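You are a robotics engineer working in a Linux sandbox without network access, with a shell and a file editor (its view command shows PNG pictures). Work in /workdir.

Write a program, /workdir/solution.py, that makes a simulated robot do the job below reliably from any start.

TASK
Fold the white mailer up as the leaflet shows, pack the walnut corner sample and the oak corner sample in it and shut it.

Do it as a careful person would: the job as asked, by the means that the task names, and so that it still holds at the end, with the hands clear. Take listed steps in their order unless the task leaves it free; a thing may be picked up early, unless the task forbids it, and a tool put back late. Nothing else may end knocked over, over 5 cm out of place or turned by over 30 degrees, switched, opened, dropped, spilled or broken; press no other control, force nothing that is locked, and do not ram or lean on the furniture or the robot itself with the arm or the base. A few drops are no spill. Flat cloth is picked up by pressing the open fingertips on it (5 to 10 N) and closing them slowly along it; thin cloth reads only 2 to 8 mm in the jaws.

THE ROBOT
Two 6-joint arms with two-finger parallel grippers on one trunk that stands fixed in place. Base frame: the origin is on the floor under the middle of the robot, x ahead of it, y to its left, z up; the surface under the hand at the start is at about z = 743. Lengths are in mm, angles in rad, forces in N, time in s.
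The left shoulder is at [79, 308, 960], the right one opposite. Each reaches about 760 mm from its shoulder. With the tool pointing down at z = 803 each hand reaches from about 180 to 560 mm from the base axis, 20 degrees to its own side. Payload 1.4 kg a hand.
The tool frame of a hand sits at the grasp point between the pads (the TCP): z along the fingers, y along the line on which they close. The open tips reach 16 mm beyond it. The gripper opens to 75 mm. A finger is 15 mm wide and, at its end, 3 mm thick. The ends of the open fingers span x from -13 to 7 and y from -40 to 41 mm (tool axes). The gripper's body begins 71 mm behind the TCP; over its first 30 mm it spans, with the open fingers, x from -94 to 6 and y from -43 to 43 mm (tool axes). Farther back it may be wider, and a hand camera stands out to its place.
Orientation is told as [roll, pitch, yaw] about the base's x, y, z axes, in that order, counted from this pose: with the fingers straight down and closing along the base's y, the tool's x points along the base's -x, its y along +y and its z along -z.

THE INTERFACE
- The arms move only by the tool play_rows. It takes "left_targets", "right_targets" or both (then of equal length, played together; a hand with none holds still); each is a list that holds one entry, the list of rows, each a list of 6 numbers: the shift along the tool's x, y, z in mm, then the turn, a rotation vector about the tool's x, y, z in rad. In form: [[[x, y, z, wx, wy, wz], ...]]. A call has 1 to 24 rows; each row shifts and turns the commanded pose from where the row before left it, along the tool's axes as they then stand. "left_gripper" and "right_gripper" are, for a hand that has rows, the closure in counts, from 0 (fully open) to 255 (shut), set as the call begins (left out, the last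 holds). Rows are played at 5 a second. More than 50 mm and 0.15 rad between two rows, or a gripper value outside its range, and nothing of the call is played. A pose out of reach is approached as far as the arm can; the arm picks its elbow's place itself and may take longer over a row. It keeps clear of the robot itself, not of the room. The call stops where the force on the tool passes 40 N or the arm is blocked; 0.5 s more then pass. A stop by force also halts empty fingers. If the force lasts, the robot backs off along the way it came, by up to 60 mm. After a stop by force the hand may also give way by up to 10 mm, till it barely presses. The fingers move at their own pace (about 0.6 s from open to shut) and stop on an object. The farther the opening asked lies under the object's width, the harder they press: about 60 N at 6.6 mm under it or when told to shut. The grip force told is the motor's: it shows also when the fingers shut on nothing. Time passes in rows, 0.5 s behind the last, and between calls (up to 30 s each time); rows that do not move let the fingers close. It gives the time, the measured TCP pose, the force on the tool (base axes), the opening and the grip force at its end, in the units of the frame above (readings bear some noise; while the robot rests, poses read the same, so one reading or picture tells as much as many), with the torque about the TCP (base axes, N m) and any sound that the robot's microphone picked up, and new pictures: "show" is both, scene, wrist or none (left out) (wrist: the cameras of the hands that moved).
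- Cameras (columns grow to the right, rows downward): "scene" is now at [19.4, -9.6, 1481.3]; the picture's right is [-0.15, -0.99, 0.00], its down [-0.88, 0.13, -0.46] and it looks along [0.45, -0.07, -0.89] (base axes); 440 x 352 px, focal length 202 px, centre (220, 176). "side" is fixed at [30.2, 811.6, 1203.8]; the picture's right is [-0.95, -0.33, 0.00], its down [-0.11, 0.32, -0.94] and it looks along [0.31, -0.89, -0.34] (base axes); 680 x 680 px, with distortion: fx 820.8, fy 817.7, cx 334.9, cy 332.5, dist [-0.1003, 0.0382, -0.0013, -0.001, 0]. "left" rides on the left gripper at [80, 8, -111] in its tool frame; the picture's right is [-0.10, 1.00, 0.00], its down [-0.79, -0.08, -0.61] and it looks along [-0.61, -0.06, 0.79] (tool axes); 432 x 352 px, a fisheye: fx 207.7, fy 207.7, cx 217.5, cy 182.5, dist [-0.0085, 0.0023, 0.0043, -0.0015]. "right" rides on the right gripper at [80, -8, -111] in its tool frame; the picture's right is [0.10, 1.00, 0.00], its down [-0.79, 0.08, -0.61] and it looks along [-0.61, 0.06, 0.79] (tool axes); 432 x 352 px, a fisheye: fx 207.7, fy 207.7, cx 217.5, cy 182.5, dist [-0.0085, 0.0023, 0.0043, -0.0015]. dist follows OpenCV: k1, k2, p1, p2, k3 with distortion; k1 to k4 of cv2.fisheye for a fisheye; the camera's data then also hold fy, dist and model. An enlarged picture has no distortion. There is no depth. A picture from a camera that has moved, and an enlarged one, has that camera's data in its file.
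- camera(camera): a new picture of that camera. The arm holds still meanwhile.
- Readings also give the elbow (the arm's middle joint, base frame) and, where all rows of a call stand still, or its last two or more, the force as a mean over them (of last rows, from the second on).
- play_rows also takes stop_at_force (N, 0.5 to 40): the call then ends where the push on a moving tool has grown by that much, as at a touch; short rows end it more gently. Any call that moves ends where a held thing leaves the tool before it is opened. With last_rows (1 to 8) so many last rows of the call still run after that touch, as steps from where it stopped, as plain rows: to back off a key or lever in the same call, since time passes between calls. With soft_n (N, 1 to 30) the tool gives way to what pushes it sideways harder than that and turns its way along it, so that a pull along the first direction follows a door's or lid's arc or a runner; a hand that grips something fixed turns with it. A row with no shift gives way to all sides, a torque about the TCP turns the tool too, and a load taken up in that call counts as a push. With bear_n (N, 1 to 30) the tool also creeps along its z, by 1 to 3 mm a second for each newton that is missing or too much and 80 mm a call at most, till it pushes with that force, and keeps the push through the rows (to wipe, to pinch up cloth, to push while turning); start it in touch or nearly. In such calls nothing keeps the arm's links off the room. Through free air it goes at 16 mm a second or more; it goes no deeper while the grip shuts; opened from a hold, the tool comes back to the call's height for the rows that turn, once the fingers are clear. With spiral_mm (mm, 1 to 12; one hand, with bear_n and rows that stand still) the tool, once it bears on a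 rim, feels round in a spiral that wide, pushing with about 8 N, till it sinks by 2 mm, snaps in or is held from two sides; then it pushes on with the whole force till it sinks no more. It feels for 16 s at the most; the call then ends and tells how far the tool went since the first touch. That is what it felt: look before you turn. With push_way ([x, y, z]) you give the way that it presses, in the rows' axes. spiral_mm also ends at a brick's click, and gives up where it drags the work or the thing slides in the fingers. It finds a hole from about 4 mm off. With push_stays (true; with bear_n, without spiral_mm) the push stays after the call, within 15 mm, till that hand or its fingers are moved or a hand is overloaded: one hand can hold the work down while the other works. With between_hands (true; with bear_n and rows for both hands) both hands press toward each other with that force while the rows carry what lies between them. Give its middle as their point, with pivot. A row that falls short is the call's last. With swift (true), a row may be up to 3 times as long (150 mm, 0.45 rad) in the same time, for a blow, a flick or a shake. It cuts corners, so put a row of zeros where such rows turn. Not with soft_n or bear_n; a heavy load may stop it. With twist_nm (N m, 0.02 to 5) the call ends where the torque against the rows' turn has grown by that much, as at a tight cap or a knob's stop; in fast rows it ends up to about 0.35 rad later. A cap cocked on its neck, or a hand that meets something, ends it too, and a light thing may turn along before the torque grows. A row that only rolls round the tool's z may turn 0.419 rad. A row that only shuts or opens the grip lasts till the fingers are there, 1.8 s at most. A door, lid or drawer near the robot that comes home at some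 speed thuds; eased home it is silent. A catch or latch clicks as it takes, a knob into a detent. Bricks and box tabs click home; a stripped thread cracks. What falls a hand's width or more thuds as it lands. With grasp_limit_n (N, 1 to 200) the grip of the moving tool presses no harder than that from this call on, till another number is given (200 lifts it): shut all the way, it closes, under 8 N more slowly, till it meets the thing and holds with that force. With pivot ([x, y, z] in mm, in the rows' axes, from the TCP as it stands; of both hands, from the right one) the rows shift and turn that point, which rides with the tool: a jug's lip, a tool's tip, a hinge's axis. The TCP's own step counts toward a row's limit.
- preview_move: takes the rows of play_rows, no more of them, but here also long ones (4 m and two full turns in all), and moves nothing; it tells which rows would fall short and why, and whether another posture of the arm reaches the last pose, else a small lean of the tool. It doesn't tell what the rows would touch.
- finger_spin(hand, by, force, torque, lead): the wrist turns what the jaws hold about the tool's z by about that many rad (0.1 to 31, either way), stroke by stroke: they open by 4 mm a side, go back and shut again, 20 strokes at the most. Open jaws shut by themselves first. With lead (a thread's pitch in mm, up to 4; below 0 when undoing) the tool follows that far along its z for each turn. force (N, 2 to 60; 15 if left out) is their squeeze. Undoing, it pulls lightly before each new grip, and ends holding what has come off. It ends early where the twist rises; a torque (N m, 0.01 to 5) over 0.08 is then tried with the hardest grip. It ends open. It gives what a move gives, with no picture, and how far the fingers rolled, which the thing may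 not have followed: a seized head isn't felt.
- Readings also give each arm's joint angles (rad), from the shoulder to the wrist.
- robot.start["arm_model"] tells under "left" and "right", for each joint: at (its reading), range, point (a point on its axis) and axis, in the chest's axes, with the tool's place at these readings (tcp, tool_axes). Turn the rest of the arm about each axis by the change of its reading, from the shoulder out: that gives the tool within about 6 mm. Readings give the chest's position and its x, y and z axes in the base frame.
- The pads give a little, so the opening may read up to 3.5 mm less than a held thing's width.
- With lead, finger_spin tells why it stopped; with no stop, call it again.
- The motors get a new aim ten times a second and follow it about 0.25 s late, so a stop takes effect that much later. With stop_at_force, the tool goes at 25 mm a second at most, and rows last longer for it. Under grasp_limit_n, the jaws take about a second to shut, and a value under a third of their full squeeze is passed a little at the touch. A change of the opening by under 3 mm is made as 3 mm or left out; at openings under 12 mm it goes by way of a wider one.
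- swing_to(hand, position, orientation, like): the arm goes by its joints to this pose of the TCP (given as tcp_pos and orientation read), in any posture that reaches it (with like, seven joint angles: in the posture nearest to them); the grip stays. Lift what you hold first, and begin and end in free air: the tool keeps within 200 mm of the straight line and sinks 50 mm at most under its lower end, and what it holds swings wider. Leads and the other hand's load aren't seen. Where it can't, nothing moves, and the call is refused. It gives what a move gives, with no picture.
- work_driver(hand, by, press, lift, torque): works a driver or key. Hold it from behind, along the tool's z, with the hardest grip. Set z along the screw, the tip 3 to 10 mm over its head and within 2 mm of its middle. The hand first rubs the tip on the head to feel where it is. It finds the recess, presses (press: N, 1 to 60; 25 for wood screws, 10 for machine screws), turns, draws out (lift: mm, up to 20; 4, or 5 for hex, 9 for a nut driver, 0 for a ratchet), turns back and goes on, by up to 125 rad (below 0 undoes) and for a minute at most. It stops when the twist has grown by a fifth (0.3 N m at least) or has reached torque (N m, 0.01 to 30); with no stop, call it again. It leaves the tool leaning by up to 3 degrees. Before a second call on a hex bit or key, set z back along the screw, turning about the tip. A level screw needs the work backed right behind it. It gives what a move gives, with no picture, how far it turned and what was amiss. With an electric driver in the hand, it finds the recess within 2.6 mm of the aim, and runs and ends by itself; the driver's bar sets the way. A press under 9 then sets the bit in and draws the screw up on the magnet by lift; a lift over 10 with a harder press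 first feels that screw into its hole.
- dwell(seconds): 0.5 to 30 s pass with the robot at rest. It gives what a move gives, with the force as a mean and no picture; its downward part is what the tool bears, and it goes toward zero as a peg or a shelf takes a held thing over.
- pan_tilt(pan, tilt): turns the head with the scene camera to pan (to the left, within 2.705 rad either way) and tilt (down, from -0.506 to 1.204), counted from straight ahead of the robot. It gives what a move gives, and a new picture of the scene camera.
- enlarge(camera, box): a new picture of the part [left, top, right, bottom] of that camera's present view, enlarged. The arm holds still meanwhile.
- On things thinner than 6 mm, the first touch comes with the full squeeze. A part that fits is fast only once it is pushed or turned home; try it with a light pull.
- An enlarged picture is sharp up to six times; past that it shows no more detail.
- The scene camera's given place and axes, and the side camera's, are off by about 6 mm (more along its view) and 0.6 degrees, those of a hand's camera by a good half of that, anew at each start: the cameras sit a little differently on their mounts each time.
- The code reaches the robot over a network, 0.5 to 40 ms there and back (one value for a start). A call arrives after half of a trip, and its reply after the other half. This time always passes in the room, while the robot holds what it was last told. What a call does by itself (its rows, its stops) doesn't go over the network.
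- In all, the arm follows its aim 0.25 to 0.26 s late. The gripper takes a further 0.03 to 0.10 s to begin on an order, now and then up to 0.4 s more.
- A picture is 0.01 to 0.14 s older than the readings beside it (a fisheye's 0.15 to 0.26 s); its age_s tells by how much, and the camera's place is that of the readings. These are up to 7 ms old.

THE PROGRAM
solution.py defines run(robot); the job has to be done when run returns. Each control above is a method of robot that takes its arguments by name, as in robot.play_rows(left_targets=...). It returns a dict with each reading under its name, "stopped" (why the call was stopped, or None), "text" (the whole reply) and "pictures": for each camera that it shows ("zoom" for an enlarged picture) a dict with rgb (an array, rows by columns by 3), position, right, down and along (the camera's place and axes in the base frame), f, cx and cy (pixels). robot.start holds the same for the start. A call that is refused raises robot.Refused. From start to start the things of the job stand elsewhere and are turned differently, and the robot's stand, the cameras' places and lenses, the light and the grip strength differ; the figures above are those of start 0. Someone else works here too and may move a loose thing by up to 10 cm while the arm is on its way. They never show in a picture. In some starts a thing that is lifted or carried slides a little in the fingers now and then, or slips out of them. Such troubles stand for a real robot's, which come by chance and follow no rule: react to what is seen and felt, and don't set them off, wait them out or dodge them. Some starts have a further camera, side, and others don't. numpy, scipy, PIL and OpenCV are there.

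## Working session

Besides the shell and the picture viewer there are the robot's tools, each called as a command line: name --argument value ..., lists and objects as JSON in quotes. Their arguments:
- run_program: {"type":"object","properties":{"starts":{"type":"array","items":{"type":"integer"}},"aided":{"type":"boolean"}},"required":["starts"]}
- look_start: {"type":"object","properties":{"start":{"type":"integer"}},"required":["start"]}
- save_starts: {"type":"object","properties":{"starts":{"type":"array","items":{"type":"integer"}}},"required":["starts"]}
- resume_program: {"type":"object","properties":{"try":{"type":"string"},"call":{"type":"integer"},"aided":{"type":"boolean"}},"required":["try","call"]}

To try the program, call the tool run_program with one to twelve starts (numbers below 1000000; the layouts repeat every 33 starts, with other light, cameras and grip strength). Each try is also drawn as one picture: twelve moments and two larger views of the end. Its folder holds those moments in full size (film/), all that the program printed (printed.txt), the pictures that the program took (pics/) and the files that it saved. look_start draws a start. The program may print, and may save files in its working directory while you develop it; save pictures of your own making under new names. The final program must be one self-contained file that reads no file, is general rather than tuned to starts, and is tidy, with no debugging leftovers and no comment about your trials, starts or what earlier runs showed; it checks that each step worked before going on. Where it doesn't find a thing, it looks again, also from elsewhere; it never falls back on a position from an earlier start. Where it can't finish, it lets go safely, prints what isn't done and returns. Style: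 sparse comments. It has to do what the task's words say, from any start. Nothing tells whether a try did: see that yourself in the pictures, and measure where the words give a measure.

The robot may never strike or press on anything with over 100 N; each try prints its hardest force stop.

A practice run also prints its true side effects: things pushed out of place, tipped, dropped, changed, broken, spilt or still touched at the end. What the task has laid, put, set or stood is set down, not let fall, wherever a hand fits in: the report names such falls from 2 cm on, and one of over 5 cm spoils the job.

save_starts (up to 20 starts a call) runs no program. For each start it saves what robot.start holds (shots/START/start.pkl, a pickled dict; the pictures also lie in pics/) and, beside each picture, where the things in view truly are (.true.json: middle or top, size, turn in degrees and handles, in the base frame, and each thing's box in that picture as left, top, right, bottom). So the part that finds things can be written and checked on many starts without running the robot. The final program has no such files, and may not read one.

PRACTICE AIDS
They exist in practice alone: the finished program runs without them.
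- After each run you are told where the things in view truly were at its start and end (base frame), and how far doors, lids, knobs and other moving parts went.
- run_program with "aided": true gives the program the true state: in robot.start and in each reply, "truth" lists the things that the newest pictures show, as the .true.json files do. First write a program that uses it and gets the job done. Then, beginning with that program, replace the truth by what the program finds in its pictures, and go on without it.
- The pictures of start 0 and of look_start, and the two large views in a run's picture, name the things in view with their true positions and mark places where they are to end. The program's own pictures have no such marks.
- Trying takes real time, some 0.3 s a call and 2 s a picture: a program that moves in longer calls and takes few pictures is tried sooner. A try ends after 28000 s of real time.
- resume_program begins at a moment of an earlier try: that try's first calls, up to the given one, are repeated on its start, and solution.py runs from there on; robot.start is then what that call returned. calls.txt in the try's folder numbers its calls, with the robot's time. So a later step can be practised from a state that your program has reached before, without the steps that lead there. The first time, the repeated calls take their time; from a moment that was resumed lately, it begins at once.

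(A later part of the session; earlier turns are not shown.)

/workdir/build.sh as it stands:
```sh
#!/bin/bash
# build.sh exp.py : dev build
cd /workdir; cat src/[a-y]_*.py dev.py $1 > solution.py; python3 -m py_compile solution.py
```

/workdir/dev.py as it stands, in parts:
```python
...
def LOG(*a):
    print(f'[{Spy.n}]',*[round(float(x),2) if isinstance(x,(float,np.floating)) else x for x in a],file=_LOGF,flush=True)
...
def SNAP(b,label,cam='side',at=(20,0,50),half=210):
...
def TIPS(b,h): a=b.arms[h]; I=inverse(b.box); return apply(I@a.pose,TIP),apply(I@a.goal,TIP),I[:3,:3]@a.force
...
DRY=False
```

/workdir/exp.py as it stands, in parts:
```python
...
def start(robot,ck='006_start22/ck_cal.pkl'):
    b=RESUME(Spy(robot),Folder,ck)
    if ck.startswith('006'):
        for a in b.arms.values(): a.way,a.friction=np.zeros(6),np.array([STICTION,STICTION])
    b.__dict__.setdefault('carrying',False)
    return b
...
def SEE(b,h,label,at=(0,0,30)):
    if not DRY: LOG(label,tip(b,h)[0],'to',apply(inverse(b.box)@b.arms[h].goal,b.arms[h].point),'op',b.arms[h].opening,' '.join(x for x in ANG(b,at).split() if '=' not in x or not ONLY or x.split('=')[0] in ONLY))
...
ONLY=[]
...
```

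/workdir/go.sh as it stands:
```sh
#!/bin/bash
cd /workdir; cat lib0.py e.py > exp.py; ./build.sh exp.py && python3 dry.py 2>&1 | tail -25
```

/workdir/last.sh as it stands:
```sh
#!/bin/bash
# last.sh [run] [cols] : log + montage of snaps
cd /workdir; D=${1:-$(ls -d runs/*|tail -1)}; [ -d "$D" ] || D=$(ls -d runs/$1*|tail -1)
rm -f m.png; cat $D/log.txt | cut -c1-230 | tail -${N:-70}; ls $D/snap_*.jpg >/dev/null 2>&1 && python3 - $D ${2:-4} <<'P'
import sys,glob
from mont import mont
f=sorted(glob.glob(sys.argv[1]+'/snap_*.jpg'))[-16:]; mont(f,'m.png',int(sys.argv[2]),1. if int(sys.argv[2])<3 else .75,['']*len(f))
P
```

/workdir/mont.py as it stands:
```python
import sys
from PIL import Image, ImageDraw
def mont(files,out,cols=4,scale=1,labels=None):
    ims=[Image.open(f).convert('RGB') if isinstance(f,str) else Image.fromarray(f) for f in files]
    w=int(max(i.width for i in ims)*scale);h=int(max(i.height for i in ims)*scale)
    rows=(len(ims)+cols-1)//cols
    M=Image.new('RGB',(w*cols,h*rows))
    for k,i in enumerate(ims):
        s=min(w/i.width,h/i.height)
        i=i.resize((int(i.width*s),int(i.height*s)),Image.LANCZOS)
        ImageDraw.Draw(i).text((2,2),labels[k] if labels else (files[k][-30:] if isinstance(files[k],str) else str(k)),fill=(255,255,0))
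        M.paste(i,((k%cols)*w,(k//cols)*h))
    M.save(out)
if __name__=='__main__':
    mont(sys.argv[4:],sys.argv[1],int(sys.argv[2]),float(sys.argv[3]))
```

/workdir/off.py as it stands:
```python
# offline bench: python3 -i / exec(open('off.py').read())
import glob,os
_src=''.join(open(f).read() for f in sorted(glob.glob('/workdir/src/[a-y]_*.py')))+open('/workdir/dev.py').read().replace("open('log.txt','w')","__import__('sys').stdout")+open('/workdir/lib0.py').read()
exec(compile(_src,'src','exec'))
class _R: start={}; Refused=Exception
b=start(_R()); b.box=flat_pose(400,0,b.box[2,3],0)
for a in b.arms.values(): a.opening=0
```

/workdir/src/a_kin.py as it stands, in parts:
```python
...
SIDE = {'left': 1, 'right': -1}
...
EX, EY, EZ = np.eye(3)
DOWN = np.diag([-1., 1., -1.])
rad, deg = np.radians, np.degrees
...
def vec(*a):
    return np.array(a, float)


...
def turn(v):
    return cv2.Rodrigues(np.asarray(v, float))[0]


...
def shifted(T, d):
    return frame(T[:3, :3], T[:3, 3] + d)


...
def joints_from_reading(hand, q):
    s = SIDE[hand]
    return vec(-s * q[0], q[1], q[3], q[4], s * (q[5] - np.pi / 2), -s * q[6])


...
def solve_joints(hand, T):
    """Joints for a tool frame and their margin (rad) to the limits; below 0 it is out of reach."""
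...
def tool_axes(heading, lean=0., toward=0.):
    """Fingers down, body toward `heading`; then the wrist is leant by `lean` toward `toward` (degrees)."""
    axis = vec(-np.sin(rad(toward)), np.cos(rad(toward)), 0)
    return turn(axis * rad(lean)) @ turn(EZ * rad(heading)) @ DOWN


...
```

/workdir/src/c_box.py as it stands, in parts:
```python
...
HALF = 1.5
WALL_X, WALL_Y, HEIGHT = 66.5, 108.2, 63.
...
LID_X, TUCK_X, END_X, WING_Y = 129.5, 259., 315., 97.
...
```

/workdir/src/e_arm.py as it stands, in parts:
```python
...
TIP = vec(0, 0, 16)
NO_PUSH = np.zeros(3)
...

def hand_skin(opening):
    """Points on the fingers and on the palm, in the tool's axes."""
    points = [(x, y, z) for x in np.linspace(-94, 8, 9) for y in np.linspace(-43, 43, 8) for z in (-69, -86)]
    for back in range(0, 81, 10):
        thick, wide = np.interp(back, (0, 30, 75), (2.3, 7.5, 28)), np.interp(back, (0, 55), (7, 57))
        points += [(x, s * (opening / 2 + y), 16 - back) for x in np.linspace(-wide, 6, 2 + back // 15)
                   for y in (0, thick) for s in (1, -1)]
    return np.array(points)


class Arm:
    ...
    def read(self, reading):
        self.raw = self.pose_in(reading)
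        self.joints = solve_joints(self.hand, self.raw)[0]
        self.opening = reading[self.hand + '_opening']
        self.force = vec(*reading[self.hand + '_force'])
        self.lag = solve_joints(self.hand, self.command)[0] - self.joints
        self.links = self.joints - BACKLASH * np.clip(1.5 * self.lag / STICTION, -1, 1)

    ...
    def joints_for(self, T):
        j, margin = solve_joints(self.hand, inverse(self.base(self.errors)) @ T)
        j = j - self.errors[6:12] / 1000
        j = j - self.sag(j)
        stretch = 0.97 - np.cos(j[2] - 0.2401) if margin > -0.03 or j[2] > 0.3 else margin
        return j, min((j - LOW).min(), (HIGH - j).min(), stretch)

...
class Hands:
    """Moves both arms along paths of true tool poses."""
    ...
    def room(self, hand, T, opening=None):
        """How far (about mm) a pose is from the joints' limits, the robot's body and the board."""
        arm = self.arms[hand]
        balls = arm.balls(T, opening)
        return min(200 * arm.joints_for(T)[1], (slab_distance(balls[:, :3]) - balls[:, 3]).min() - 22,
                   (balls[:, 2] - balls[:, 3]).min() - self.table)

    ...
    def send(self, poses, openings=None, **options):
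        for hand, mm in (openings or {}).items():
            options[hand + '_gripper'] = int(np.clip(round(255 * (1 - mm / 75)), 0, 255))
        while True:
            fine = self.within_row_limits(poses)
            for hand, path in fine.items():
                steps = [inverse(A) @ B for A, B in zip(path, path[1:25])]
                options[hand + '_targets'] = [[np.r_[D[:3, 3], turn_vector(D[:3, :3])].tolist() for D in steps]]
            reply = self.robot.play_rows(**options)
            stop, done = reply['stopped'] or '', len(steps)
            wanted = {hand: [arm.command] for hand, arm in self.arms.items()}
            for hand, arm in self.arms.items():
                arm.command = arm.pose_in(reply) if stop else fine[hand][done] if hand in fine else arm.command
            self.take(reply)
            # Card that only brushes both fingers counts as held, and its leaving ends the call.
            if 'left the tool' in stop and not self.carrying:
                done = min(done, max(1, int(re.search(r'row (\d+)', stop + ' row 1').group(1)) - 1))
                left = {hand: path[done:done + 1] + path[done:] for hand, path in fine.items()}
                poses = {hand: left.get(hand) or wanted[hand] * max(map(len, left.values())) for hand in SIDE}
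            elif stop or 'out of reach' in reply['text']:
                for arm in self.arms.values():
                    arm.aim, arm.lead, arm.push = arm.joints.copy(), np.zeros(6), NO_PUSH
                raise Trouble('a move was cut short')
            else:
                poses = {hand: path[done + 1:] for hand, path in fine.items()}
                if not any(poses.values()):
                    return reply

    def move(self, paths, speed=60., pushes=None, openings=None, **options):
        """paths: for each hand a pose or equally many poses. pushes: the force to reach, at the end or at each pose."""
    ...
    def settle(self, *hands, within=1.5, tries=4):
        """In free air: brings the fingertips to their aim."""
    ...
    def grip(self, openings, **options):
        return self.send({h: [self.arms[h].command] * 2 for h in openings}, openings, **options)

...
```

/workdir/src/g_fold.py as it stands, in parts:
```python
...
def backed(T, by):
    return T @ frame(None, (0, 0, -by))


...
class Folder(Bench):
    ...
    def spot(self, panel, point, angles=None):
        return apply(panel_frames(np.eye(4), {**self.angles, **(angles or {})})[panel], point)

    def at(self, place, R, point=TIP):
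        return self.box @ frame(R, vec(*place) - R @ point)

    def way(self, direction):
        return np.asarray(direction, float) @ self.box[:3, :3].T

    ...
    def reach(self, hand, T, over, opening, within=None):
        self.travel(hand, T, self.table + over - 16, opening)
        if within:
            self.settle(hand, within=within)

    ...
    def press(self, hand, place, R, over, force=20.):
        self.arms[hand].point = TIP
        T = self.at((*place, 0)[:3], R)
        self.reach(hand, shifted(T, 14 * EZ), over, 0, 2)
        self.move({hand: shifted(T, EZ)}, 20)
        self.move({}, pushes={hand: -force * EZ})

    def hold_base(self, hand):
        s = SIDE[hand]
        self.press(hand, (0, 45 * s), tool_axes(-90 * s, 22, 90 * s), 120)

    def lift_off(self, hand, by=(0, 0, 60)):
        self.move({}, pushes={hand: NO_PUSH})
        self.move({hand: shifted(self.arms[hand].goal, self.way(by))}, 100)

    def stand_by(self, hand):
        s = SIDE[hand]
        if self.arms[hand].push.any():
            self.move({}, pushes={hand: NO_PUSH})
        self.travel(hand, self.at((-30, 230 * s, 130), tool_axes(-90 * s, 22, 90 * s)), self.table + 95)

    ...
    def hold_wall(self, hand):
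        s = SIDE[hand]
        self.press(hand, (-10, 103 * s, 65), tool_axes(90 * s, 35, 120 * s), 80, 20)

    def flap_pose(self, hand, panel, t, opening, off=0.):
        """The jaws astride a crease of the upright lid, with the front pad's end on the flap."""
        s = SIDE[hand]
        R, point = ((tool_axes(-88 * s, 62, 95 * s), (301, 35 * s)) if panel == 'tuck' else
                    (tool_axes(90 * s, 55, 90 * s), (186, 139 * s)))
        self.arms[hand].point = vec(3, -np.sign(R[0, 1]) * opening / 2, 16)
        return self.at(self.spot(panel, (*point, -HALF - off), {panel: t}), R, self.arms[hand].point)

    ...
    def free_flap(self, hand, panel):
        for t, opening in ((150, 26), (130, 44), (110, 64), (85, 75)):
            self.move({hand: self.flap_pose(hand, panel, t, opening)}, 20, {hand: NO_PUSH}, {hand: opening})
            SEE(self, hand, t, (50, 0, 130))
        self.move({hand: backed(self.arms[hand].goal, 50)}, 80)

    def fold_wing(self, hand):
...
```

resume_program --try "081_start22" --call 420 --aided true

```text
start 22: the program crashed; ended at 702 s after 79 calls; force stops 0; side effects: sample mailer right roll is still touched; picture: runs/086_start22/film.png
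truly, at the start (base frame, mm): white mailer middle [394.0, 32.0, 758.0], turned -81.0 degrees; walnut corner sample middle [514.0, 326.0, 766.0], turned -88.0 degrees; white mailer inside top [398.0, 32.0, 759.0], turned -81.0 degrees; oak corner sample middle [520.0, -260.0, 766.0], turned -50.0 degrees; white mailer left front ear middle [277.0, 150.0, 758.0], turned to -0.0 degrees (shut 90.0, open 0.0); white mailer left outer wall middle [372.0, 170.0, 758.0], turned to 0.0 degrees (shut 90.0, open 0.0); white mailer left wall top middle [366.0, 204.0, 758.0], turned to -0.0 degrees (shut 90.0, open 0.0); white mailer left inner wall middle [361.0, 238.0, 758.0], turned to -0.0 degrees (shut 90.0, open 0.0); white mailer front wall middle [297.0, 16.0, 758.0], turned to 0.0 degrees (shut 90.0, open 0.0); white mailer left back ear middle [468.0, 180.0, 758.0], turned to 0.0 degrees (shut 90.0, open 0.0); white mailer back wall middle [491.0, 47.0, 758.0], turned to 0.0 degrees (shut 90.0, open 0.0); white mailer right front ear middle [320.0, -117.0, 758.0], turned to -0.0 degrees (shut 90.0, open 0.0); white mailer left lid wing middle [568.0, 182.0, 758.0], turned to 0.0 degrees (shut 90.0, open 0.0); white mailer right outer wall middle [416.0, -106.0, 758.0], turned to 0.0 degrees (shut 90.0, open 0.0); white mailer lid middle [586.0, 63.0, 758.0], turned to -0.0 degrees (shut 90.0, open 0.0); packing work board middle [523.0, -49.0, 752.0], turned -81.0 degrees
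truly, at the end (base frame, mm): white mailer middle [417.0, 29.0, 758.0], turned -89.0 degrees; walnut corner sample middle [514.0, 326.0, 766.0], turned -88.0 degrees; white mailer inside top [421.0, 30.0, 759.0], turned -89.0 degrees; oak corner sample middle [522.0, -250.0, 766.0], turned -53.0 degrees; white mailer right wall top middle [419.0, -76.0, 821.0], turned to 83.9 degrees (shut 90.0, open 0.0); white mailer right inner wall middle [419.0, -72.0, 791.0], turned to 95.5 degrees (shut 90.0, open 0.0); white mailer right outer wall middle [419.0, -79.0, 790.0], turned to 89.6 degrees (shut 90.0, open 0.0); white mailer right front ear middle [382.0, -76.0, 788.0], turned to 89.6 degrees (shut 90.0, open 0.0); white mailer right lid wing middle [463.0, -66.0, 888.0], turned to 91.0 degrees (shut 90.0, open 0.0); white mailer left lid wing middle [479.0, 151.0, 888.0], turned to 9.1 degrees (shut 90.0, open 0.0); white mailer front wall middle [350.0, 28.0, 789.0], turned to 89.5 degrees (shut 90.0, open 0.0); white mailer back wall middle [484.0, 31.0, 790.0], turned to 89.4 degrees (shut 90.0, open 0.0); white mailer lid middle [485.0, 31.0, 886.0], turned to -0.1 degrees (shut 90.0, open 0.0); packing work board middle [523.0, -49.0, 752.0], turned -81.0 degrees; white mailer tuck flap middle [459.0, 30.0, 944.0], turned to 104.2 degrees (shut 90.0, open 0.0); white mailer left back ear middle [452.0, 135.0, 788.0], turned to 89.6 degrees (shut 90.0, open 0.0)
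truly, parts that move: white mailer left front ear turns from 90 (shut) to 0 (open) degrees: -0 at the start, -0 to -0 on the way, -0 at the end; white mailer left outer wall turns from 90 (shut) to 0 (open) degrees: 0 at the start, 0 to 90.4 on the way, 89.6 at the end; white mailer left wall top turns from 90 (shut) to 0 (open) degrees: -0 at the start, -0 to 92.9 on the way, 92.8 at the end; white mailer left inner wall turns from 90 (shut) to 0 (open) degrees: -0 at the start, -0 to 86.5 on the way, 86.5 at the end; white mailer front wall turns from 90 (shut) to 0 (open) degrees: 0 at the start, 0 to 89.5 on the way, 89.5 at the end; white mailer left back ear turns from 90 (shut) to 0 (open) degrees: 0 at the start, 0 to 89.6 on the way, 89.6 at the end; white mailer back wall turns from 90 (shut) to 0 (open) degrees: 0 at the start, 0 to 90.8 on the way, 89.4 at the end; white mailer right front ear turns from 90 (shut) to 0 (open) degrees: -0 at the start, -0 to 89.6 on the way, 89.6 at the end
Traceback (most recent call last):
  File "solution.py", line 1278, in run
    b.hold_wall(OTHER[h]); b.fold_wing(h); b.free_flap(h,h+' wing'); b.lift_off(OTHER[h],(0,0,20)); b.look()
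                           ~~~~~~~~~~~^^^
  File "solution.py", line 1079, in fold_wing
    self.reach(hand, backed(T, 50), 0, 58)
    ~~~~~~~~~~^^^^^^^^^^^^^^^^^^^^^^^^^^^^
  File "solution.py", line 815, in reach
    self.travel(hand, T, self.table + over - 16, opening)
    ~~~~~~~~~~~^^^^^^^^^^^^^^^^^^^^^^^^^^^^^^^^^^^^^^^^^^
  File "solution.py", line 668, in travel
    self.grip({hand: opening})
    ~~~~~~~~~^^^^^^^^^^^^^^^^^
  File "solution.py", line 625, in grip
    return self.send({h: [self.arms[h].command] * 2 for h in openings}, openings, **options)
           ~~~~~~~~~^^^^^^^^^^^^^^^^^^^^^^^^^^^^^^^^^^^^^^^^^^^^^^^^^^^^^^^^^^^^^^^^^^^^^^^^
  File "solution.py", line 579, in send
    raise Trouble('a move was cut short')
<run_path>.Trouble: a move was cut short
```

```bash
cd /workdir && N=50 ./last.sh
```

```text
[429] twist [ 45.6  64.8 190.1] to [ 48.9  64.  193.4] op 2.3 (394,30,4) t5 Lwing=9 lid=5 Rwing=1 tuck=89
[434] on [ 31.9 -32.8 193.8] to [ 30.9 -35.  192.7] op 57.4 (395,30,4) t5 Lwing=9 lid=5 Rwing=1 tuck=90
[437] taken [ 27.2 -35.  180.8] to [ 30.9 -35.  192.7] op 57.8 (394,30,4) t3 Lwing=9 lid=4 Rwing=1 tuck=110
[439] 112 [ 28.6 -36.2 169.3] to [ 32.8 -35.  179.7] op 49.8 (394,30,5) t1 Lwing=9 lid=4 Rwing=1 tuck=127
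[441] 130 [ 28.8 -36.1 155.3] to [ 38.7 -35.  167.9] op 33.8 (395,30,5) t1 Lwing=9 lid=3 Rwing=1 tuck=141
[443] 150 [ 39.9 -34.8 150.7] to [ 49.1 -35.  157.7] op 23.2 (395,30,4) t1 Lwing=9 lid=2 Rwing=1 tuck=155
[445] 175 [ 60.5 -34.  150.5] to [ 66.  -35.  150.9] op 7.6 (406,36,2) t0 Lwing=9 lid=3 Rwing=1 tuck=172
[446] SNAP 1tuck
[449] 150 [ 45.1 -33.9 158.2] to [ 49.1 -35.  157.7] op 25.8 (414,34,1) t3 Lwing=9 lid=1 Rwing=1 tuck=150
[451] 130 [ 39.2 -32.2 168.7] to [ 38.7 -35.  167.9] op 44.1 (418,33,2) t0 Lwing=9 lid=1 Rwing=1 tuck=123
[453] 110 [ 34.2 -31.9 182.5] to [ 32.4 -35.  181.1] op 64.2 (418,33,2) t0 Lwing=9 lid=1 Rwing=1 tuck=105
[455] 85 [ 34.5 -34.3 202.4] to [ 31.5 -35.  199.3] op 74.9 (418,33,2) t0 Lwing=9 lid=1 Rwing=1 tuck=104
[458] look  (418,33,2) t0 back=90 Linner=86 Lwing=9 Louter=90 Ltop=93 lid=1 Rfe=90 Rinner=95 Rwing=1 Router=90 Rtop=84 tuck=104
[459] SNAP 1tuck
[474] 130 [ 29.5 -70.8 119.9] to [ 32.4 -71.2 119. ] op 34.2 (416,34,0) t11 Lwing=9 Rwing=109
[476] 150 [ 43.9 -62.9 122.1] to [ 43.2 -61.4 119.1] op 23.2 (416,34,0) t12 Lwing=9 lid=-1 Rwing=132
[478] 175 [ 58.  -61.3 123.8] to [ 60.3 -55.3 119.4] op 3.8 (416,34,1) t12 Lwing=9 Rwing=172
[480] 150 [ 42.1 -61.3 117.8] to [ 43.2 -61.4 119.1] op 25.8 (416,34,1) t12 Lwing=9 Rwing=133
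[482] 130 [ 33.2 -70.2 117.2] to [ 32.4 -71.2 119. ] op 44.1 (417,33,1) t12 Lwing=9 Rwing=93
[484] 110 [ 28.3 -83.  118.8] to [ 25.5 -84.  118.9] op 63.8 (417,33,1) t12 Lwing=9 Rwing=91
[486] 85 [  27.6 -101.5  119.6] to [  23.8 -102.2  118.8] op 74.9 (417,33,1) t13 Lwing=9 Rwing=91
[491] look  (417,29,1) t0 back=89 front=90 Linner=86 Lwing=9 Louter=90 Ltop=93 Rinner=96 Rwing=91 Router=90 Rtop=84 tuck=104
[499] TEXT left hand out of reach, approached as far as the arm can: row 1 (row 1: the arm can't take that pose from this posture; short by 0.0 mm and 0.052 rad)
```

```bash
cd /workdir
tail -3 runs/086_start22/calls.txt | cut -c1-400; cat > q.py <<'E'
exec(open('off.py').read())
b=start(_R(),'086_start22/ck_491.pkl')
T=backed(b.flap_pose(L,'left wing',9,58,18),50); print(deg(b.arms[L].joints_for(T)[0]), b.arms[L].joints_for(T)[1])
E
python3 q.py
```

```text
497 698.1 s play_rows
498 700.1 s play_rows
499 701.6 s play_rows
[ 10.5  54.8  64.2  73.3 -52.  -73.2] 0.2561644095619111
```

```bash
cd /workdir && cat > e.py <<'E'
def run(robot):
    b=start(robot,'086_start22/ck_491.pkl'); ONLY.extend('lid tuck Rwing Lwing'.split())
    take=Hands.take
    def tk(s,r):
        take(s,r); a=s.arms[L]; LOG(deg(joints_from_reading(L,r['left_joint angles'])),deg(solve_joints(L,a.command)[0]),r['time']); return r
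    Hands.take=tk
    b.hold_wall(R)
    try: b.fold_wing(L)
    except Trouble: LOG('trouble')
    for i in range(2):
        try: b.grip({L:58})
        except Trouble: LOG('trouble')
E
./go.sh
```

```text
dry ok
```

resume_program --try "086_start22" --call 491 --aided true

```text
start 22: the program ran to its end; ended at 712 s after 17 calls; force stops 0; side effects: sample mailer left dust is still touched; sample mailer right side is still touched; sample mailer right roll is still touched; picture: runs/087_start22/film.png
truly, at the start (base frame, mm): white mailer middle [394.0, 32.0, 758.0], turned -81.0 degrees; walnut corner sample middle [514.0, 326.0, 766.0], turned -88.0 degrees; white mailer inside top [398.0, 32.0, 759.0], turned -81.0 degrees; oak corner sample middle [520.0, -260.0, 766.0], turned -50.0 degrees; white mailer left front ear middle [277.0, 150.0, 758.0], turned to -0.0 degrees (shut 90.0, open 0.0); white mailer left outer wall middle [372.0, 170.0, 758.0], turned to 0.0 degrees (shut 90.0, open 0.0); white mailer left wall top middle [366.0, 204.0, 758.0], turned to -0.0 degrees (shut 90.0, open 0.0); white mailer left inner wall middle [361.0, 238.0, 758.0], turned to -0.0 degrees (shut 90.0, open 0.0); white mailer front wall middle [297.0, 16.0, 758.0], turned to 0.0 degrees (shut 90.0, open 0.0); white mailer left back ear middle [468.0, 180.0, 758.0], turned to 0.0 degrees (shut 90.0, open 0.0); white mailer back wall middle [491.0, 47.0, 758.0], turned to 0.0 degrees (shut 90.0, open 0.0); white mailer right front ear middle [320.0, -117.0, 758.0], turned to -0.0 degrees (shut 90.0, open 0.0); white mailer left lid wing middle [568.0, 182.0, 758.0], turned to 0.0 degrees (shut 90.0, open 0.0); white mailer right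 outer wall middle [416.0, -106.0, 758.0], turned to 0.0 degrees (shut 90.0, open 0.0); white mailer lid middle [586.0, 63.0, 758.0], turned to -0.0 degrees (shut 90.0, open 0.0); packing work board middle [523.0, -49.0, 752.0], turned -81.0 degrees
truly, at the end (base frame, mm): white mailer middle [418.0, 29.0, 762.0], turned -89.0 degrees; walnut corner sample middle [514.0, 326.0, 766.0], turned -88.0 degrees; white mailer inside top [422.0, 29.0, 763.0], turned -89.0 degrees; oak corner sample middle [522.0, -250.0, 766.0], turned -53.0 degrees; white mailer left lid wing middle [468.0, 106.0, 894.0], turned to 136.4 degrees (shut 90.0, open 0.0); white mailer right wall top middle [419.0, -78.0, 821.0], turned to 83.9 degrees (shut 90.0, open 0.0); white mailer right inner wall middle [419.0, -73.0, 791.0], turned to 95.4 degrees (shut 90.0, open 0.0); white mailer right outer wall middle [420.0, -80.0, 790.0], turned to 89.6 degrees (shut 90.0, open 0.0); white mailer right front ear middle [383.0, -77.0, 788.0], turned to 89.6 degrees (shut 90.0, open 0.0); white mailer right lid wing middle [463.0, -71.0, 888.0], turned to 91.0 degrees (shut 90.0, open 0.0); white mailer lid middle [485.0, 26.0, 889.0], turned to -0.9 degrees (shut 90.0, open 0.0); white mailer left wall top middle [416.0, 132.0, 828.0], turned to 92.8 degrees (shut 90.0, open 0.0); white mailer left inner wall middle [416.0, 130.0, 797.0], turned to 86.6 degrees (shut 90.0, open 0.0); white mailer left outer wall middle [416.0, 137.0, 797.0], turned to 89.6 degrees (shut 90.0, open 0.0); white mailer tuck flap middle [459.0, 24.0, 948.0], turned to 104.2 degrees (shut 90.0, open 0.0); white mailer back wall middle [484.0, 29.0, 793.0], turned to 89.9 degrees (shut 90.0, open 0.0)
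truly, parts that move: white mailer left front ear turns from 90 (shut) to 0 (open) degrees: -0 at the start, -0 to -0 on the way, -0 at the end; white mailer left outer wall turns from 90 (shut) to 0 (open) degrees: 0 at the start, 0 to 90.4 on the way, 89.6 at the end; white mailer left wall top turns from 90 (shut) to 0 (open) degrees: -0 at the start, -0 to 92.9 on the way, 92.8 at the end; white mailer left inner wall turns from 90 (shut) to 0 (open) degrees: -0 at the start, -0 to 86.6 on the way, 86.6 at the end; white mailer front wall turns from 90 (shut) to 0 (open) degrees: 0 at the start, 0 to 89.5 on the way, 89.5 at the end; white mailer left back ear turns from 90 (shut) to 0 (open) degrees: 0 at the start, 0 to 0 on the way, 0 at the end; white mailer back wall turns from 90 (shut) to 0 (open) degrees: 0 at the start, 0 to 91.2 on the way, 89.9 at the end; white mailer right front ear turns from 90 (shut) to 0 (open) degrees: -0 at the start, -0 to 90 on the way, 89.6 at the end
```

```bash
cd /workdir && N=50 ./last.sh
```

```text
[492] [  -7.7   12.1  133.8    8.1  -25.6 -103.9] [  -8.1   10.9  134.     6.9  -25.3 -104.8] 692.5
[493] [  -7.7   12.1  133.8    8.1  -25.6 -103.9] [  -8.1   10.9  134.     6.9  -25.3 -104.8] 693.2
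[494] [  -7.7   12.1  133.8    8.1  -25.6 -103.9] [  -8.1   10.9  134.     6.9  -25.3 -104.8] 694.1
[495] [  -7.7   12.1  133.8    8.1  -25.6 -103.9] [  -8.1   10.9  134.     6.9  -25.3 -104.8] 695.4
[496] [  -7.7   12.1  133.8    8.1  -25.6 -103.9] [  -8.1   10.9  134.     6.9  -25.3 -104.8] 697.2
[497] [ 10.1  54.3  65.4  71.7 -50.3 -74.3] [ 10.8  55.9  63.   74.  -53.3 -72.7] 699.3
[498] [ 10.   54.3  65.   72.5 -50.5 -74.2] [ 10.8  55.9  63.   74.  -53.3 -72.7] 701.0
[499] [  5.4  54.4  73.   59.8 -51.4 -81.3] [  4.8  51.7  73.5  57.5 -54.2 -82.9] 702.3
[500] [ -2.3  40.5  98.5  36.2 -51.9 -94.9] [ -3.4  38.8  98.3  34.2 -54.3 -96.7] 705.9
[501] [ -3.8  39.1 100.7  32.9 -51.9 -97.8] [ -5.1  36.8 101.1  30.9 -53.3 -99.4] 707.0
[502] 130 [ 33.9  75.8 112.5] to [ 34.9  71.2 120. ] op 34.6 (417,29,1) t2 Lwing=122 lid=-1 Rwing=91 tuck=104
[503] [  -5.1   40.    99.4   31.2  -51.9 -100. ] [  -6.2   40.6   98.1   29.6  -52.5 -101.6] 708.6
[504] 150 [ 45.9  65.7 113.3] to [ 45.8  61.4 119.8] op 23.9 (418,29,1) t2 Lwing=144 lid=-1 Rwing=91 tuck=104
[505] [  -5.4   41.1   96.7   32.5  -51.6 -100.3] [  -6.6   42.2   95.2   31.8  -51.9 -102.8] 709.8
[506] 175 [ 60.9  63.4 114.6] to [ 62.9  55.3 119.6] op 6.1 (417,29,1) t3 Lwing=172 lid=-1 Rwing=91 tuck=104
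[507] [ -5.2  41.   96.7  32.6 -51.6 -99.7] [  -6.6   42.2   95.2   31.8  -51.9 -102.8] 711.5
[508] [ -5.2  41.   96.7  32.6 -51.6 -99.7] [  -6.6   42.2   95.2   31.8  -51.9 -102.8] 712.4
```

```bash
cd /workdir
python3 - <<'E'
p='/workdir/src/e_arm.py'; s=open(p).read()
s=s.replace("elif stop or 'out of reach' in reply['text']:","elif stop or fell_short(reply):")
s=s.replace("def hand_skin(","""def fell_short(reply):
    return any(float(mm) > 1.5 or float(angle) > 0.08
               for mm, angle in re.findall(r'short by ([\\d.]+) mm and ([\\d.]+) rad', reply['text']))


def hand_skin(""")
open(p,'w').write(s)
p='/workdir/src/g_fold.py'; s=open(p).read()
s=s.replace("""        self.press(hand, (-10, 103 * s, 65), tool_axes(90 * s, 35, 120 * s), 80, 20)
""","""        self.arms[hand].point = TIP
        T = self.at((-WALL_X, 58 * s, 42), tool_axes(-90 * s, 40, 90 * s))
        self.reach(hand, shifted(T, 36 * EZ), 90, 36)
        self.move({hand: T}, 60)
        self.settle(hand, within=2)
        self.grip({hand: 0})
        self.move({}, pushes={hand: -6 * EZ})

    def let_go(self, hand):
        self.move({}, pushes={hand: NO_PUSH})
        self.grip({hand: 36})
        self.move({hand: shifted(self.arms[hand].goal, 40 * EZ)}, 100)
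""")
s=s.rstrip('\n')+'''

    def lid_pose(self, hand, t, off=0.):
        """The open jaws astride the edge where lid and tuck flap meet."""
        s = SIDE[hand]
        self.arms[hand].point = vec(6, 0, 8)
        R = turn(-EY * rad(np.interp(t, (0, 60), (-15, 10)))) @ tool_axes(-88 * s, 70, 95 * s)
        return self.at(self.spot('lid', (TUCK_X, 10 * s, 0), {'lid': t}) + off * EZ, R, self.arms[hand].point)


'''
open(p,'w').write(s)
E
grep -h "out of reach" runs/*/log.txt | cut -c1-260 | sort | uniq | tail -5
cat > q.py <<'E'
exec(open('off.py').read())
b.angles.update({'back':90,'front':90,'tuck':104,'left wing':90,'right wing':90})
for hd,ln,tw in ((0,75,90),(0,60,90),(-10,75,100),(180,75,90),(-88,62,95),(-88,80,95)):
    Rm=tool_axes(hd,ln,tw); print(hd,ln,tw,[int(b.room(L,b.at(b.spot('lid',(250,0,-4),{'lid':t}),Rm),0)) for t in (-10,0,30,60,90)])
E
python3 q.py
```

```text
[52] TEXT left hand out of reach, approached as far as the arm can: row 21 (row 21: the arm would meet the other arm; short by 11.0 mm and 0.052 rad)
[54] TEXT left hand out of reach, approached as far as the arm can: row 1 (row 1: the arm would meet the other arm; short by 10.0 mm and 0.14 rad)
[59] TEXT left hand out of reach, approached as far as the arm can: row 2 (row 2: the arm would meet the other arm; short by 14.0 mm and 0.052 rad)
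[60] TEXT left hand out of reach, approached as far as the arm can: row 1 (row 1: the arm would meet the other arm; short by 21.0 mm and 0.052 rad)
[62] TEXT left hand out of reach, approached as far as the arm can: row 1 (row 1: the arm would meet the other arm; short by 4.0 mm and 0.0 rad)
0 75 90 [71, 73, 78, 76, 48]
0 60 90 [75, 101, 122, 84, 57]
-10 75 100 [101, 103, 107, 58, 40]
180 75 90 [-36, -31, -14, 0, 6]
-88 62 95 [129, 131, 135, 93, 33]
-88 80 95 [84, 87, 88, 45, -14]
```

```bash
cd /workdir && python3 - <<'E'
p='/workdir/src/g_fold.py'; s=open(p).read()
s=s[:s.index("    def lid_pose")]+'''    def lid_jaws(self, hand, lid, tuck, on_lid, on_tuck):
        """The jaws astride the edge where lid and tuck flap meet: pose and opening."""
        s, angles = SIDE[hand], {'lid': lid, 'tuck': tuck}
        tips = self.spot('lid', (TUCK_X - on_lid, 18 * s, -HALF), angles), self.spot('tuck', (TUCK_X + on_tuck, 18 * s, -HALF), angles)
        span = tips[0] - tips[1]
        R = turn(-EY * np.arctan2(span[2], span[0])) @ tool_axes(-90 * s, 55, 90 * s)
        self.arms[hand].point = vec(5, 0, 16)
        return self.at(np.mean(tips, 0), R, self.arms[hand].point), np.linalg.norm(span)

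    def shut_lid(self, hand):
        begin, tuck = self.angles['lid'], self.angles['tuck']
        T, opening = self.lid_jaws(hand, begin, tuck, 20, 26)
        self.reach(hand, shifted(T, self.way((7, 0, 25))), 0, opening + 20, 2.5)
        self.move({hand: shifted(T, self.way((6, 0, 0)))}, 30, {hand: -3 * EZ})
        self.move({hand: T}, 30, {hand: -5 * EZ}, {hand: opening})
        SEE(self, hand, 'on', (30, 0, 100))
        for lid in np.r_[np.linspace(begin, 60, 5)[1:], 66, 72, 80, 90]:
            T, opening = self.lid_jaws(hand, lid, 110, np.interp(lid, (0, 66), (20, 36)), np.interp(lid, (66, 90), (24, 0)))
            self.move({hand: T}, 40, {hand: -np.interp(lid, (20, 60), (5, 2)) * EZ}, {hand: opening})
            SEE(self, hand, lid, (0, 0, 100))
        self.move({}, pushes={hand: -5 * EZ})
        SEE(self, hand, 'home', (0, 0, 60))


'''
open(p,'w').write(s)
E
cat > e.py <<'E'
def run(robot):
    b=start(robot,'086_start22/ck_491.pkl'); ONLY.extend('lid tuck Rwing Lwing back front'.split())
    b.hold_wall(R); b.look(); b.fold_wing(L); b.free_flap(L,'left wing'); b.let_go(R); b.stand_by(R); b.look(); SNAP(b,'1ready','scene',(30,0,110))
    b.shut_lid(L); SNAP(b,'1shut','side',(0,0,60))
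    b.lift_off(L,(0,0,120)); b.look(); SNAP(b,'1free','side',(0,0,60))
    if not DRY:
        a=b.arms[R]; T=shifted(a.command,(10,0,10))
        r=b.robot.swing_to(hand=R,position=T[:3,3].tolist(),orientation=Rotation.from_matrix(T[:3,:3]@DOWN).as_euler('xyz').tolist()); LOG(r['text'][:200],T[:3,3],r['right_tcp_pos'])
        a.command=T; b.take(r); LOG(1000*a.lag); b.grip({R:0}); LOG(1000*a.lag)
    b.robot.dwell(seconds=10); b.look()
E
./go.sh
```

```text
CROWDED left 19945.14145932602 ['run', 'shut_lid', 'reach']
TIGHT ['run:1314', 'shut_lid:1140', 'reach:820', 'travel:671'] left joint -56 slab 186 board 194 gap 225 [-16.  67.  14. 103. -58.  61.] [ 66.  15. 209.]
TIGHT ['run:1314', 'shut_lid:1141'] left joint -56 slab 186 board 189 gap 232 [-16.  67.  14. 103. -58.  61.] [ 55.  19. 204.]
TIGHT ['run:1314', 'shut_lid:1142'] left joint -47 slab 182 board 168 gap 230 [-16.  70.  14. 100. -58.  61.] [ 62.  16. 183.]
TIGHT ['run:1314', 'shut_lid:1146'] left joint -20 slab 193 board 169 gap 217 [-16.  64.  26.  94. -59.  60.] [ 59.  15. 184.]
dry ok
```

```bash
cd /workdir && sed -i 's/tool_axes(-90 \* s, 55, 90 \* s)$/tool_axes(-85 * s, 62, 97 * s)/; s/begin, tuck, 20, 26)/begin, tuck, 11, 28)/; s/(0, 66), (20, 36)/(0, 66), (11, 36)/' src/g_fold.py && ./go.sh
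```

```text
dry ok
```

resume_program --try "086_start22" --call 491 --aided true

```text
start 22: the program ran to its end; ended at 763 s after 71 calls; force stops 0; side effects: sample mailer lid is still touched; picture: runs/088_start22/film.png
truly, at the start (base frame, mm): white mailer middle [394.0, 32.0, 758.0], turned -81.0 degrees; walnut corner sample middle [514.0, 326.0, 766.0], turned -88.0 degrees; white mailer inside top [398.0, 32.0, 759.0], turned -81.0 degrees; oak corner sample middle [520.0, -260.0, 766.0], turned -50.0 degrees; white mailer left front ear middle [277.0, 150.0, 758.0], turned to -0.0 degrees (shut 90.0, open 0.0); white mailer left outer wall middle [372.0, 170.0, 758.0], turned to 0.0 degrees (shut 90.0, open 0.0); white mailer left wall top middle [366.0, 204.0, 758.0], turned to -0.0 degrees (shut 90.0, open 0.0); white mailer left inner wall middle [361.0, 238.0, 758.0], turned to -0.0 degrees (shut 90.0, open 0.0); white mailer front wall middle [297.0, 16.0, 758.0], turned to 0.0 degrees (shut 90.0, open 0.0); white mailer left back ear middle [468.0, 180.0, 758.0], turned to 0.0 degrees (shut 90.0, open 0.0); white mailer back wall middle [491.0, 47.0, 758.0], turned to 0.0 degrees (shut 90.0, open 0.0); white mailer right front ear middle [320.0, -117.0, 758.0], turned to -0.0 degrees (shut 90.0, open 0.0); white mailer left lid wing middle [568.0, 182.0, 758.0], turned to 0.0 degrees (shut 90.0, open 0.0); white mailer right outer wall middle [416.0, -106.0, 758.0], turned to 0.0 degrees (shut 90.0, open 0.0); white mailer lid middle [586.0, 63.0, 758.0], turned to -0.0 degrees (shut 90.0, open 0.0); packing work board middle [523.0, -49.0, 752.0], turned -81.0 degrees
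truly, at the end (base frame, mm): white mailer middle [404.0, 30.0, 775.0], turned -88.0 degrees; walnut corner sample middle [514.0, 326.0, 766.0], turned -88.0 degrees; white mailer inside top [407.0, 30.0, 778.0], turned -88.0 degrees; oak corner sample middle [522.0, -250.0, 766.0], turned -53.0 degrees; white mailer tuck flap middle [366.0, 29.0, 946.0], turned to 104.2 degrees (shut 90.0, open 0.0); white mailer lid middle [418.0, 31.0, 910.0], turned to 13.2 degrees (shut 90.0, open 0.0); white mailer left lid wing middle [393.0, 134.0, 900.0], turned to 71.9 degrees (shut 90.0, open 0.0); white mailer right lid wing middle [400.0, -66.0, 899.0], turned to 91.0 degrees (shut 90.0, open 0.0); white mailer left wall top middle [383.0, 135.0, 836.0], turned to 94.2 degrees (shut 90.0, open 0.0); white mailer right wall top middle [391.0, -75.0, 837.0], turned to 83.8 degrees (shut 90.0, open 0.0); white mailer back wall middle [459.0, 33.0, 823.0], turned to 91.2 degrees (shut 90.0, open 0.0); white mailer right outer wall middle [400.0, -78.0, 806.0], turned to 89.6 degrees (shut 90.0, open 0.0); white mailer left inner wall middle [392.0, 131.0, 806.0], turned to 85.1 degrees (shut 90.0, open 0.0); white mailer right back ear middle [435.0, -74.0, 813.0], turned to 89.6 degrees (shut 90.0, open 0.0); white mailer left outer wall middle [391.0, 138.0, 806.0], turned to 89.6 degrees (shut 90.0, open 0.0); white mailer right inner wall middle [399.0, -71.0, 807.0], turned to 95.5 degrees (shut 90.0, open 0.0)
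truly, parts that move: white mailer left front ear turns from 90 (shut) to 0 (open) degrees: -0 at the start, -0 to -0 on the way, -0 at the end; white mailer left outer wall turns from 90 (shut) to 0 (open) degrees: 0 at the start, 0 to 89.6 on the way, 89.6 at the end; white mailer left wall top turns from 90 (shut) to 0 (open) degrees: -0 at the start, -0 to 95.2 on the way, 94.2 at the end; white mailer left inner wall turns from 90 (shut) to 0 (open) degrees: -0 at the start, -0 to 86.6 on the way, 85.1 at the end; white mailer front wall turns from 90 (shut) to 0 (open) degrees: 0 at the start, 0 to 90.2 on the way, 89.9 at the end; white mailer left back ear turns from 90 (shut) to 0 (open) degrees: 0 at the start, 0 to 0 on the way, 0 at the end; white mailer back wall turns from 90 (shut) to 0 (open) degrees: 0 at the start, 0 to 91.2 on the way, 91.2 at the end; white mailer right front ear turns from 90 (shut) to 0 (open) degrees: -0 at the start, -0 to 89.6 on the way, 89.6 at the end
```

```bash
cd /workdir && N=50 ./last.sh
```

```text
[499] look  (418,30,1) t0 front=90 Linner=86 Lwing=9 Louter=90 Ltop=93 Rbe=90 Rfe=90 Rinner=96 Rwing=91 Router=90 Rtop=84
[505] 130 [ 34.4  76.8 111.1] to [ 34.9  71.2 120. ] op 33.8 (418,30,1) t0 front=90 Lwing=126 lid=-1 tuck=104
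[507] 150 [ 46.   69.6 111.9] to [ 45.8  61.4 119.8] op 23.2 (419,29,0) t0 front=90 Lwing=145 lid=-1 tuck=104
[509] 175 [ 61.4  69.  112.2] to [ 62.9  55.3 119.6] op 6.1 (419,29,0) t0 front=90 Lwing=172 tuck=104
[511] 150 [ 42.5  63.1 109.7] to [ 45.8  61.4 119.8] op 26.2 (419,29,0) t0 front=90 Lwing=147 tuck=104
[513] 130 [ 29.3  70.9 109.7] to [ 34.9  71.2 120. ] op 44.1 (419,29,0) t0 front=90 Lwing=128 tuck=104
[515] 110 [ 20.7  84.2 113.1] to [ 28.1  84.  120. ] op 64.2 (419,29,0) t0 front=90 Lwing=101 lid=-3 tuck=104
[517] 85 [ 18.8 101.4 114.7] to [ 26.4 102.2 120.1] op 74.9 (419,29,0) t0 front=90 Lwing=78 lid=-2 tuck=104
[525] look  (419,29,0) t0 Linner=87 Lwing=72 Louter=90 Ltop=93 lid=-1 Rbe=90 Rfe=90 Rinner=96 Rwing=91 Router=90 Rtop=84 tuck=104
[526] SNAP 1ready
[533] on [ 52.1  21.  167.4] to [ 58.4  18.  184.7] op 29.3 (419,29,0) t0 back=90 Lwing=72 lid=2 Rwing=91 tuck=131
[535] 14.18 [ 28.7  23.5 161.7] to [ 29.6  18.  175.2] op 26.6 (417,30,1) t0 back=91 front=90 Lwing=72 lid=12 Rwing=91 tuck=135
[537] 29.45 [  9.6  23.7 153. ] to [  2.8  18.  158.8] op 27.4 (415,31,1) t0 back=91 front=90 Lwing=72 lid=22 Rwing=91 tuck=135
[539] 44.73 [  1.2  22.9 149. ] to [-18.2  18.  136.3] op 32.7 (415,31,1) t1 back=91 front=90 Lwing=72 lid=24 Rwing=91 tuck=132
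[541] 60.0 [  2.8  19.3 141.2] to [-32.   18.  109.7] op 35.0 (411,30,1) t0 back=91 front=90 Lwing=71 lid=25 Rwing=91 tuck=142
[543] 66.0 [  4.   17.7 141.9] to [-35.3  18.   98.5] op 38.8 (411,29,1) t0 back=91 front=90 Lwing=71 lid=24 Rwing=91 tuck=144
[545] 72.0 [  6.8  17.9 141.7] to [-38.5  18.   90.6] op 36.5 (412,29,1) t0 back=91 front=90 Lwing=71 lid=24 Rwing=91 tuck=146
[547] 80.0 [ 14.4  16.5 142.5] to [-41.9  18.   79.6] op 36.9 (412,28,1) t3 back=91 front=90 Lwing=71 lid=24 Rwing=91 tuck=147
[549] 90.0 [ 32.7  14.5 145.6] to [-44.8  18.   65.1] op 37.2 (413,28,1) t9 back=91 front=90 Lwing=71 lid=25 Rwing=91 tuck=152
[551] home [ 31.4  14.2 144.5] to [-44.8  18.   65.1] op 36.9 (414,27,1) t9 back=91 front=90 Lwing=71 lid=25 Rwing=91 tuck=151
[552] SNAP 1shut
[556] look  (404,30,2) t15 back=91 Linner=85 Lwing=72 Ltop=95 lid=12 Rbe=90 Rfe=90 Rinner=96 Rwing=91 Router=90 Rtop=84 tuck=106
[557] SNAP 1free
[558] time: 751.7
left_tcp_pos: [376.3, 55.7, 964.3]
left_orientation: [0.276, -1.08, -1.683]
left_force: [1.4, 0.7, -3.6]
left_torque: [0.06, -0.17, 0.08]
left_opening: 35.7
left_grasp_force: 0.1
left_join [ 403.1 -213.1  914.5] [403.5, -208.8, 917.0]
[558] [ -5.5  19.4 -17.5  25.2 -12.  -10.2]
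[559] [ -6.1  21.4 -21.5  20.2 -11.6 -11.8]
[562] look  (404,30,2) t15 back=91 Linner=85 Lwing=72 Louter=90 Ltop=94 lid=13 Rbe=90 Rinner=96 Rwing=91 Router=90 Rtop=84 tuck=104
```

View /workdir/m.png

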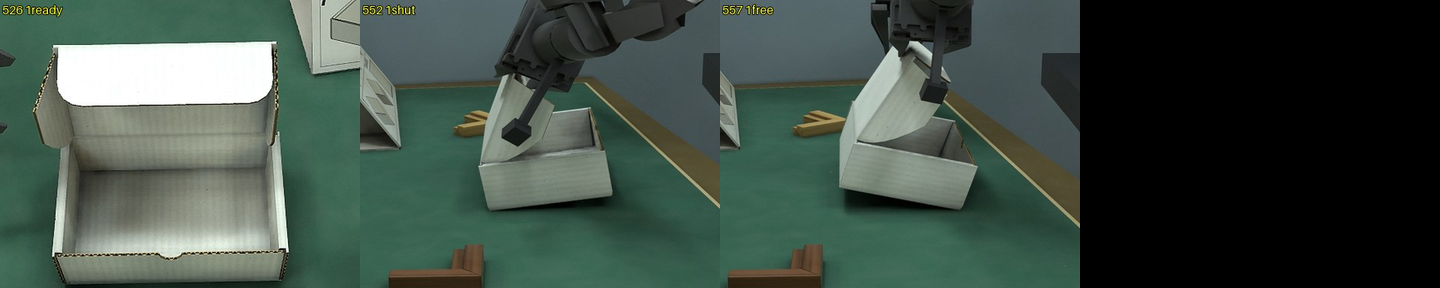

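```bash
cd /workdir
sed -i 's/(186, 139 \* s)/(199, 134 * s)/; s/{hand: -3 \* EZ})\n        self.move({hand: T}, 30, {hand: -5/XX/; s/self.move({hand: T}, 30, {hand: -5 \* EZ}, {hand: opening})/self.move({hand: T}, 30, {hand: -3 * EZ}, {hand: opening})/; s/(20, 60), (5, 2)/(20, 60), (3.5, 2)/' src/g_fold.py
cat > e.py <<'E'
def run(robot):
    b=start(robot,'088_start22/ck_499.pkl'); ONLY.extend('lid tuck Rwing Lwing'.split())
    b.fold_wing(L); b.free_flap(L,'left wing'); b.let_go(R); b.stand_by(R); b.look(); SNAP(b,'1ready','scene',(30,0,110))
    b.shut_lid(L); SNAP(b,'1shut','side',(0,0,60))
    b.move({},pushes={L:NO_PUSH},openings={L:60}); b.move({L:shifted(b.arms[L].goal,25*EZ)},15); b.look(); b.lift_off(L,(0,0,90)); b.look(); SNAP(b,'1free','side',(0,0,60))
    b.robot.dwell(seconds=10); b.look()
E
./go.sh
```

```text
dry ok
```

resume_program --try "088_start22" --call 499 --aided true

```text
start 22: the program ran to its end; ended at 767 s after 67 calls; force stops 0; side effects: none; picture: runs/089_start22/film.png
truly, at the start (base frame, mm): white mailer middle [394.0, 32.0, 758.0], turned -81.0 degrees; walnut corner sample middle [514.0, 326.0, 766.0], turned -88.0 degrees; white mailer inside top [398.0, 32.0, 759.0], turned -81.0 degrees; oak corner sample middle [520.0, -260.0, 766.0], turned -50.0 degrees; white mailer left front ear middle [277.0, 150.0, 758.0], turned to -0.0 degrees (shut 90.0, open 0.0); white mailer left outer wall middle [372.0, 170.0, 758.0], turned to 0.0 degrees (shut 90.0, open 0.0); white mailer left wall top middle [366.0, 204.0, 758.0], turned to -0.0 degrees (shut 90.0, open 0.0); white mailer left inner wall middle [361.0, 238.0, 758.0], turned to -0.0 degrees (shut 90.0, open 0.0); white mailer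 front wall middle [297.0, 16.0, 758.0], turned to 0.0 degrees (shut 90.0, open 0.0); white mailer left back ear middle [468.0, 180.0, 758.0], turned to 0.0 degrees (shut 90.0, open 0.0); white mailer back wall middle [491.0, 47.0, 758.0], turned to 0.0 degrees (shut 90.0, open 0.0); white mailer right front ear middle [320.0, -117.0, 758.0], turned to -0.0 degrees (shut 90.0, open 0.0); white mailer left lid wing middle [568.0, 182.0, 758.0], turned to 0.0 degrees (shut 90.0, open 0.0); white mailer right outer wall middle [416.0, -106.0, 758.0], turned to 0.0 degrees (shut 90.0, open 0.0); white mailer lid middle [586.0, 63.0, 758.0], turned to -0.0 degrees (shut 90.0, open 0.0); packing work board middle [523.0, -49.0, 752.0], turned -81.0 degrees
truly, at the end (base frame, mm): white mailer middle [422.0, 17.0, 758.0], turned -86.0 degrees; walnut corner sample middle [514.0, 326.0, 766.0], turned -88.0 degrees; white mailer inside top [426.0, 17.0, 759.0], turned -86.0 degrees; oak corner sample middle [522.0, -250.0, 766.0], turned -53.0 degrees; white mailer tuck flap middle [373.0, 13.0, 875.0], turned to 103.2 degrees (shut 90.0, open 0.0); white mailer lid middle [436.0, 18.0, 861.0], turned to 50.9 degrees (shut 90.0, open 0.0); white mailer left lid wing middle [413.0, 113.0, 843.0], turned to 91.1 degrees (shut 90.0, open 0.0); white mailer right lid wing middle [427.0, -80.0, 843.0], turned to 91.0 degrees (shut 90.0, open 0.0); white mailer right wall top middle [429.0, -88.0, 821.0], turned to 83.8 degrees (shut 90.0, open 0.0); white mailer left wall top middle [414.0, 122.0, 821.0], turned to 92.7 degrees (shut 90.0, open 0.0); white mailer right front ear middle [392.0, -91.0, 788.0], turned to 89.6 degrees (shut 90.0, open 0.0); white mailer right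 outer wall middle [429.0, -91.0, 790.0], turned to 89.6 degrees (shut 90.0, open 0.0); white mailer front wall middle [355.0, 12.0, 789.0], turned to 89.5 degrees (shut 90.0, open 0.0); white mailer right inner wall middle [429.0, -84.0, 791.0], turned to 95.5 degrees (shut 90.0, open 0.0); white mailer left inner wall middle [415.0, 118.0, 790.0], turned to 86.6 degrees (shut 90.0, open 0.0); white mailer right back ear middle [465.0, -86.0, 788.0], turned to 89.6 degrees (shut 90.0, open 0.0)
truly, parts that move: white mailer left front ear turns from 90 (shut) to 0 (open) degrees: -0 at the start, -0 to -0 on the way, -0 at the end; white mailer left outer wall turns from 90 (shut) to 0 (open) degrees: 0 at the start, 0 to 89.6 on the way, 89.6 at the end; white mailer left wall top turns from 90 (shut) to 0 (open) degrees: -0 at the start, -0 to 92.8 on the way, 92.7 at the end; white mailer left inner wall turns from 90 (shut) to 0 (open) degrees: -0 at the start, -0 to 86.6 on the way, 86.6 at the end; white mailer front wall turns from 90 (shut) to 0 (open) degrees: 0 at the start, 0 to 89.9 on the way, 89.5 at the end; white mailer left back ear turns from 90 (shut) to 0 (open) degrees: 0 at the start, 0 to 0 on the way, 0 at the end; white mailer back wall turns from 90 (shut) to 0 (open) degrees: 0 at the start, 0 to 91.2 on the way, 91.2 at the end; white mailer right front ear turns from 90 (shut) to 0 (open) degrees: -0 at the start, -0 to 89.6 on the way, 89.6 at the end
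```

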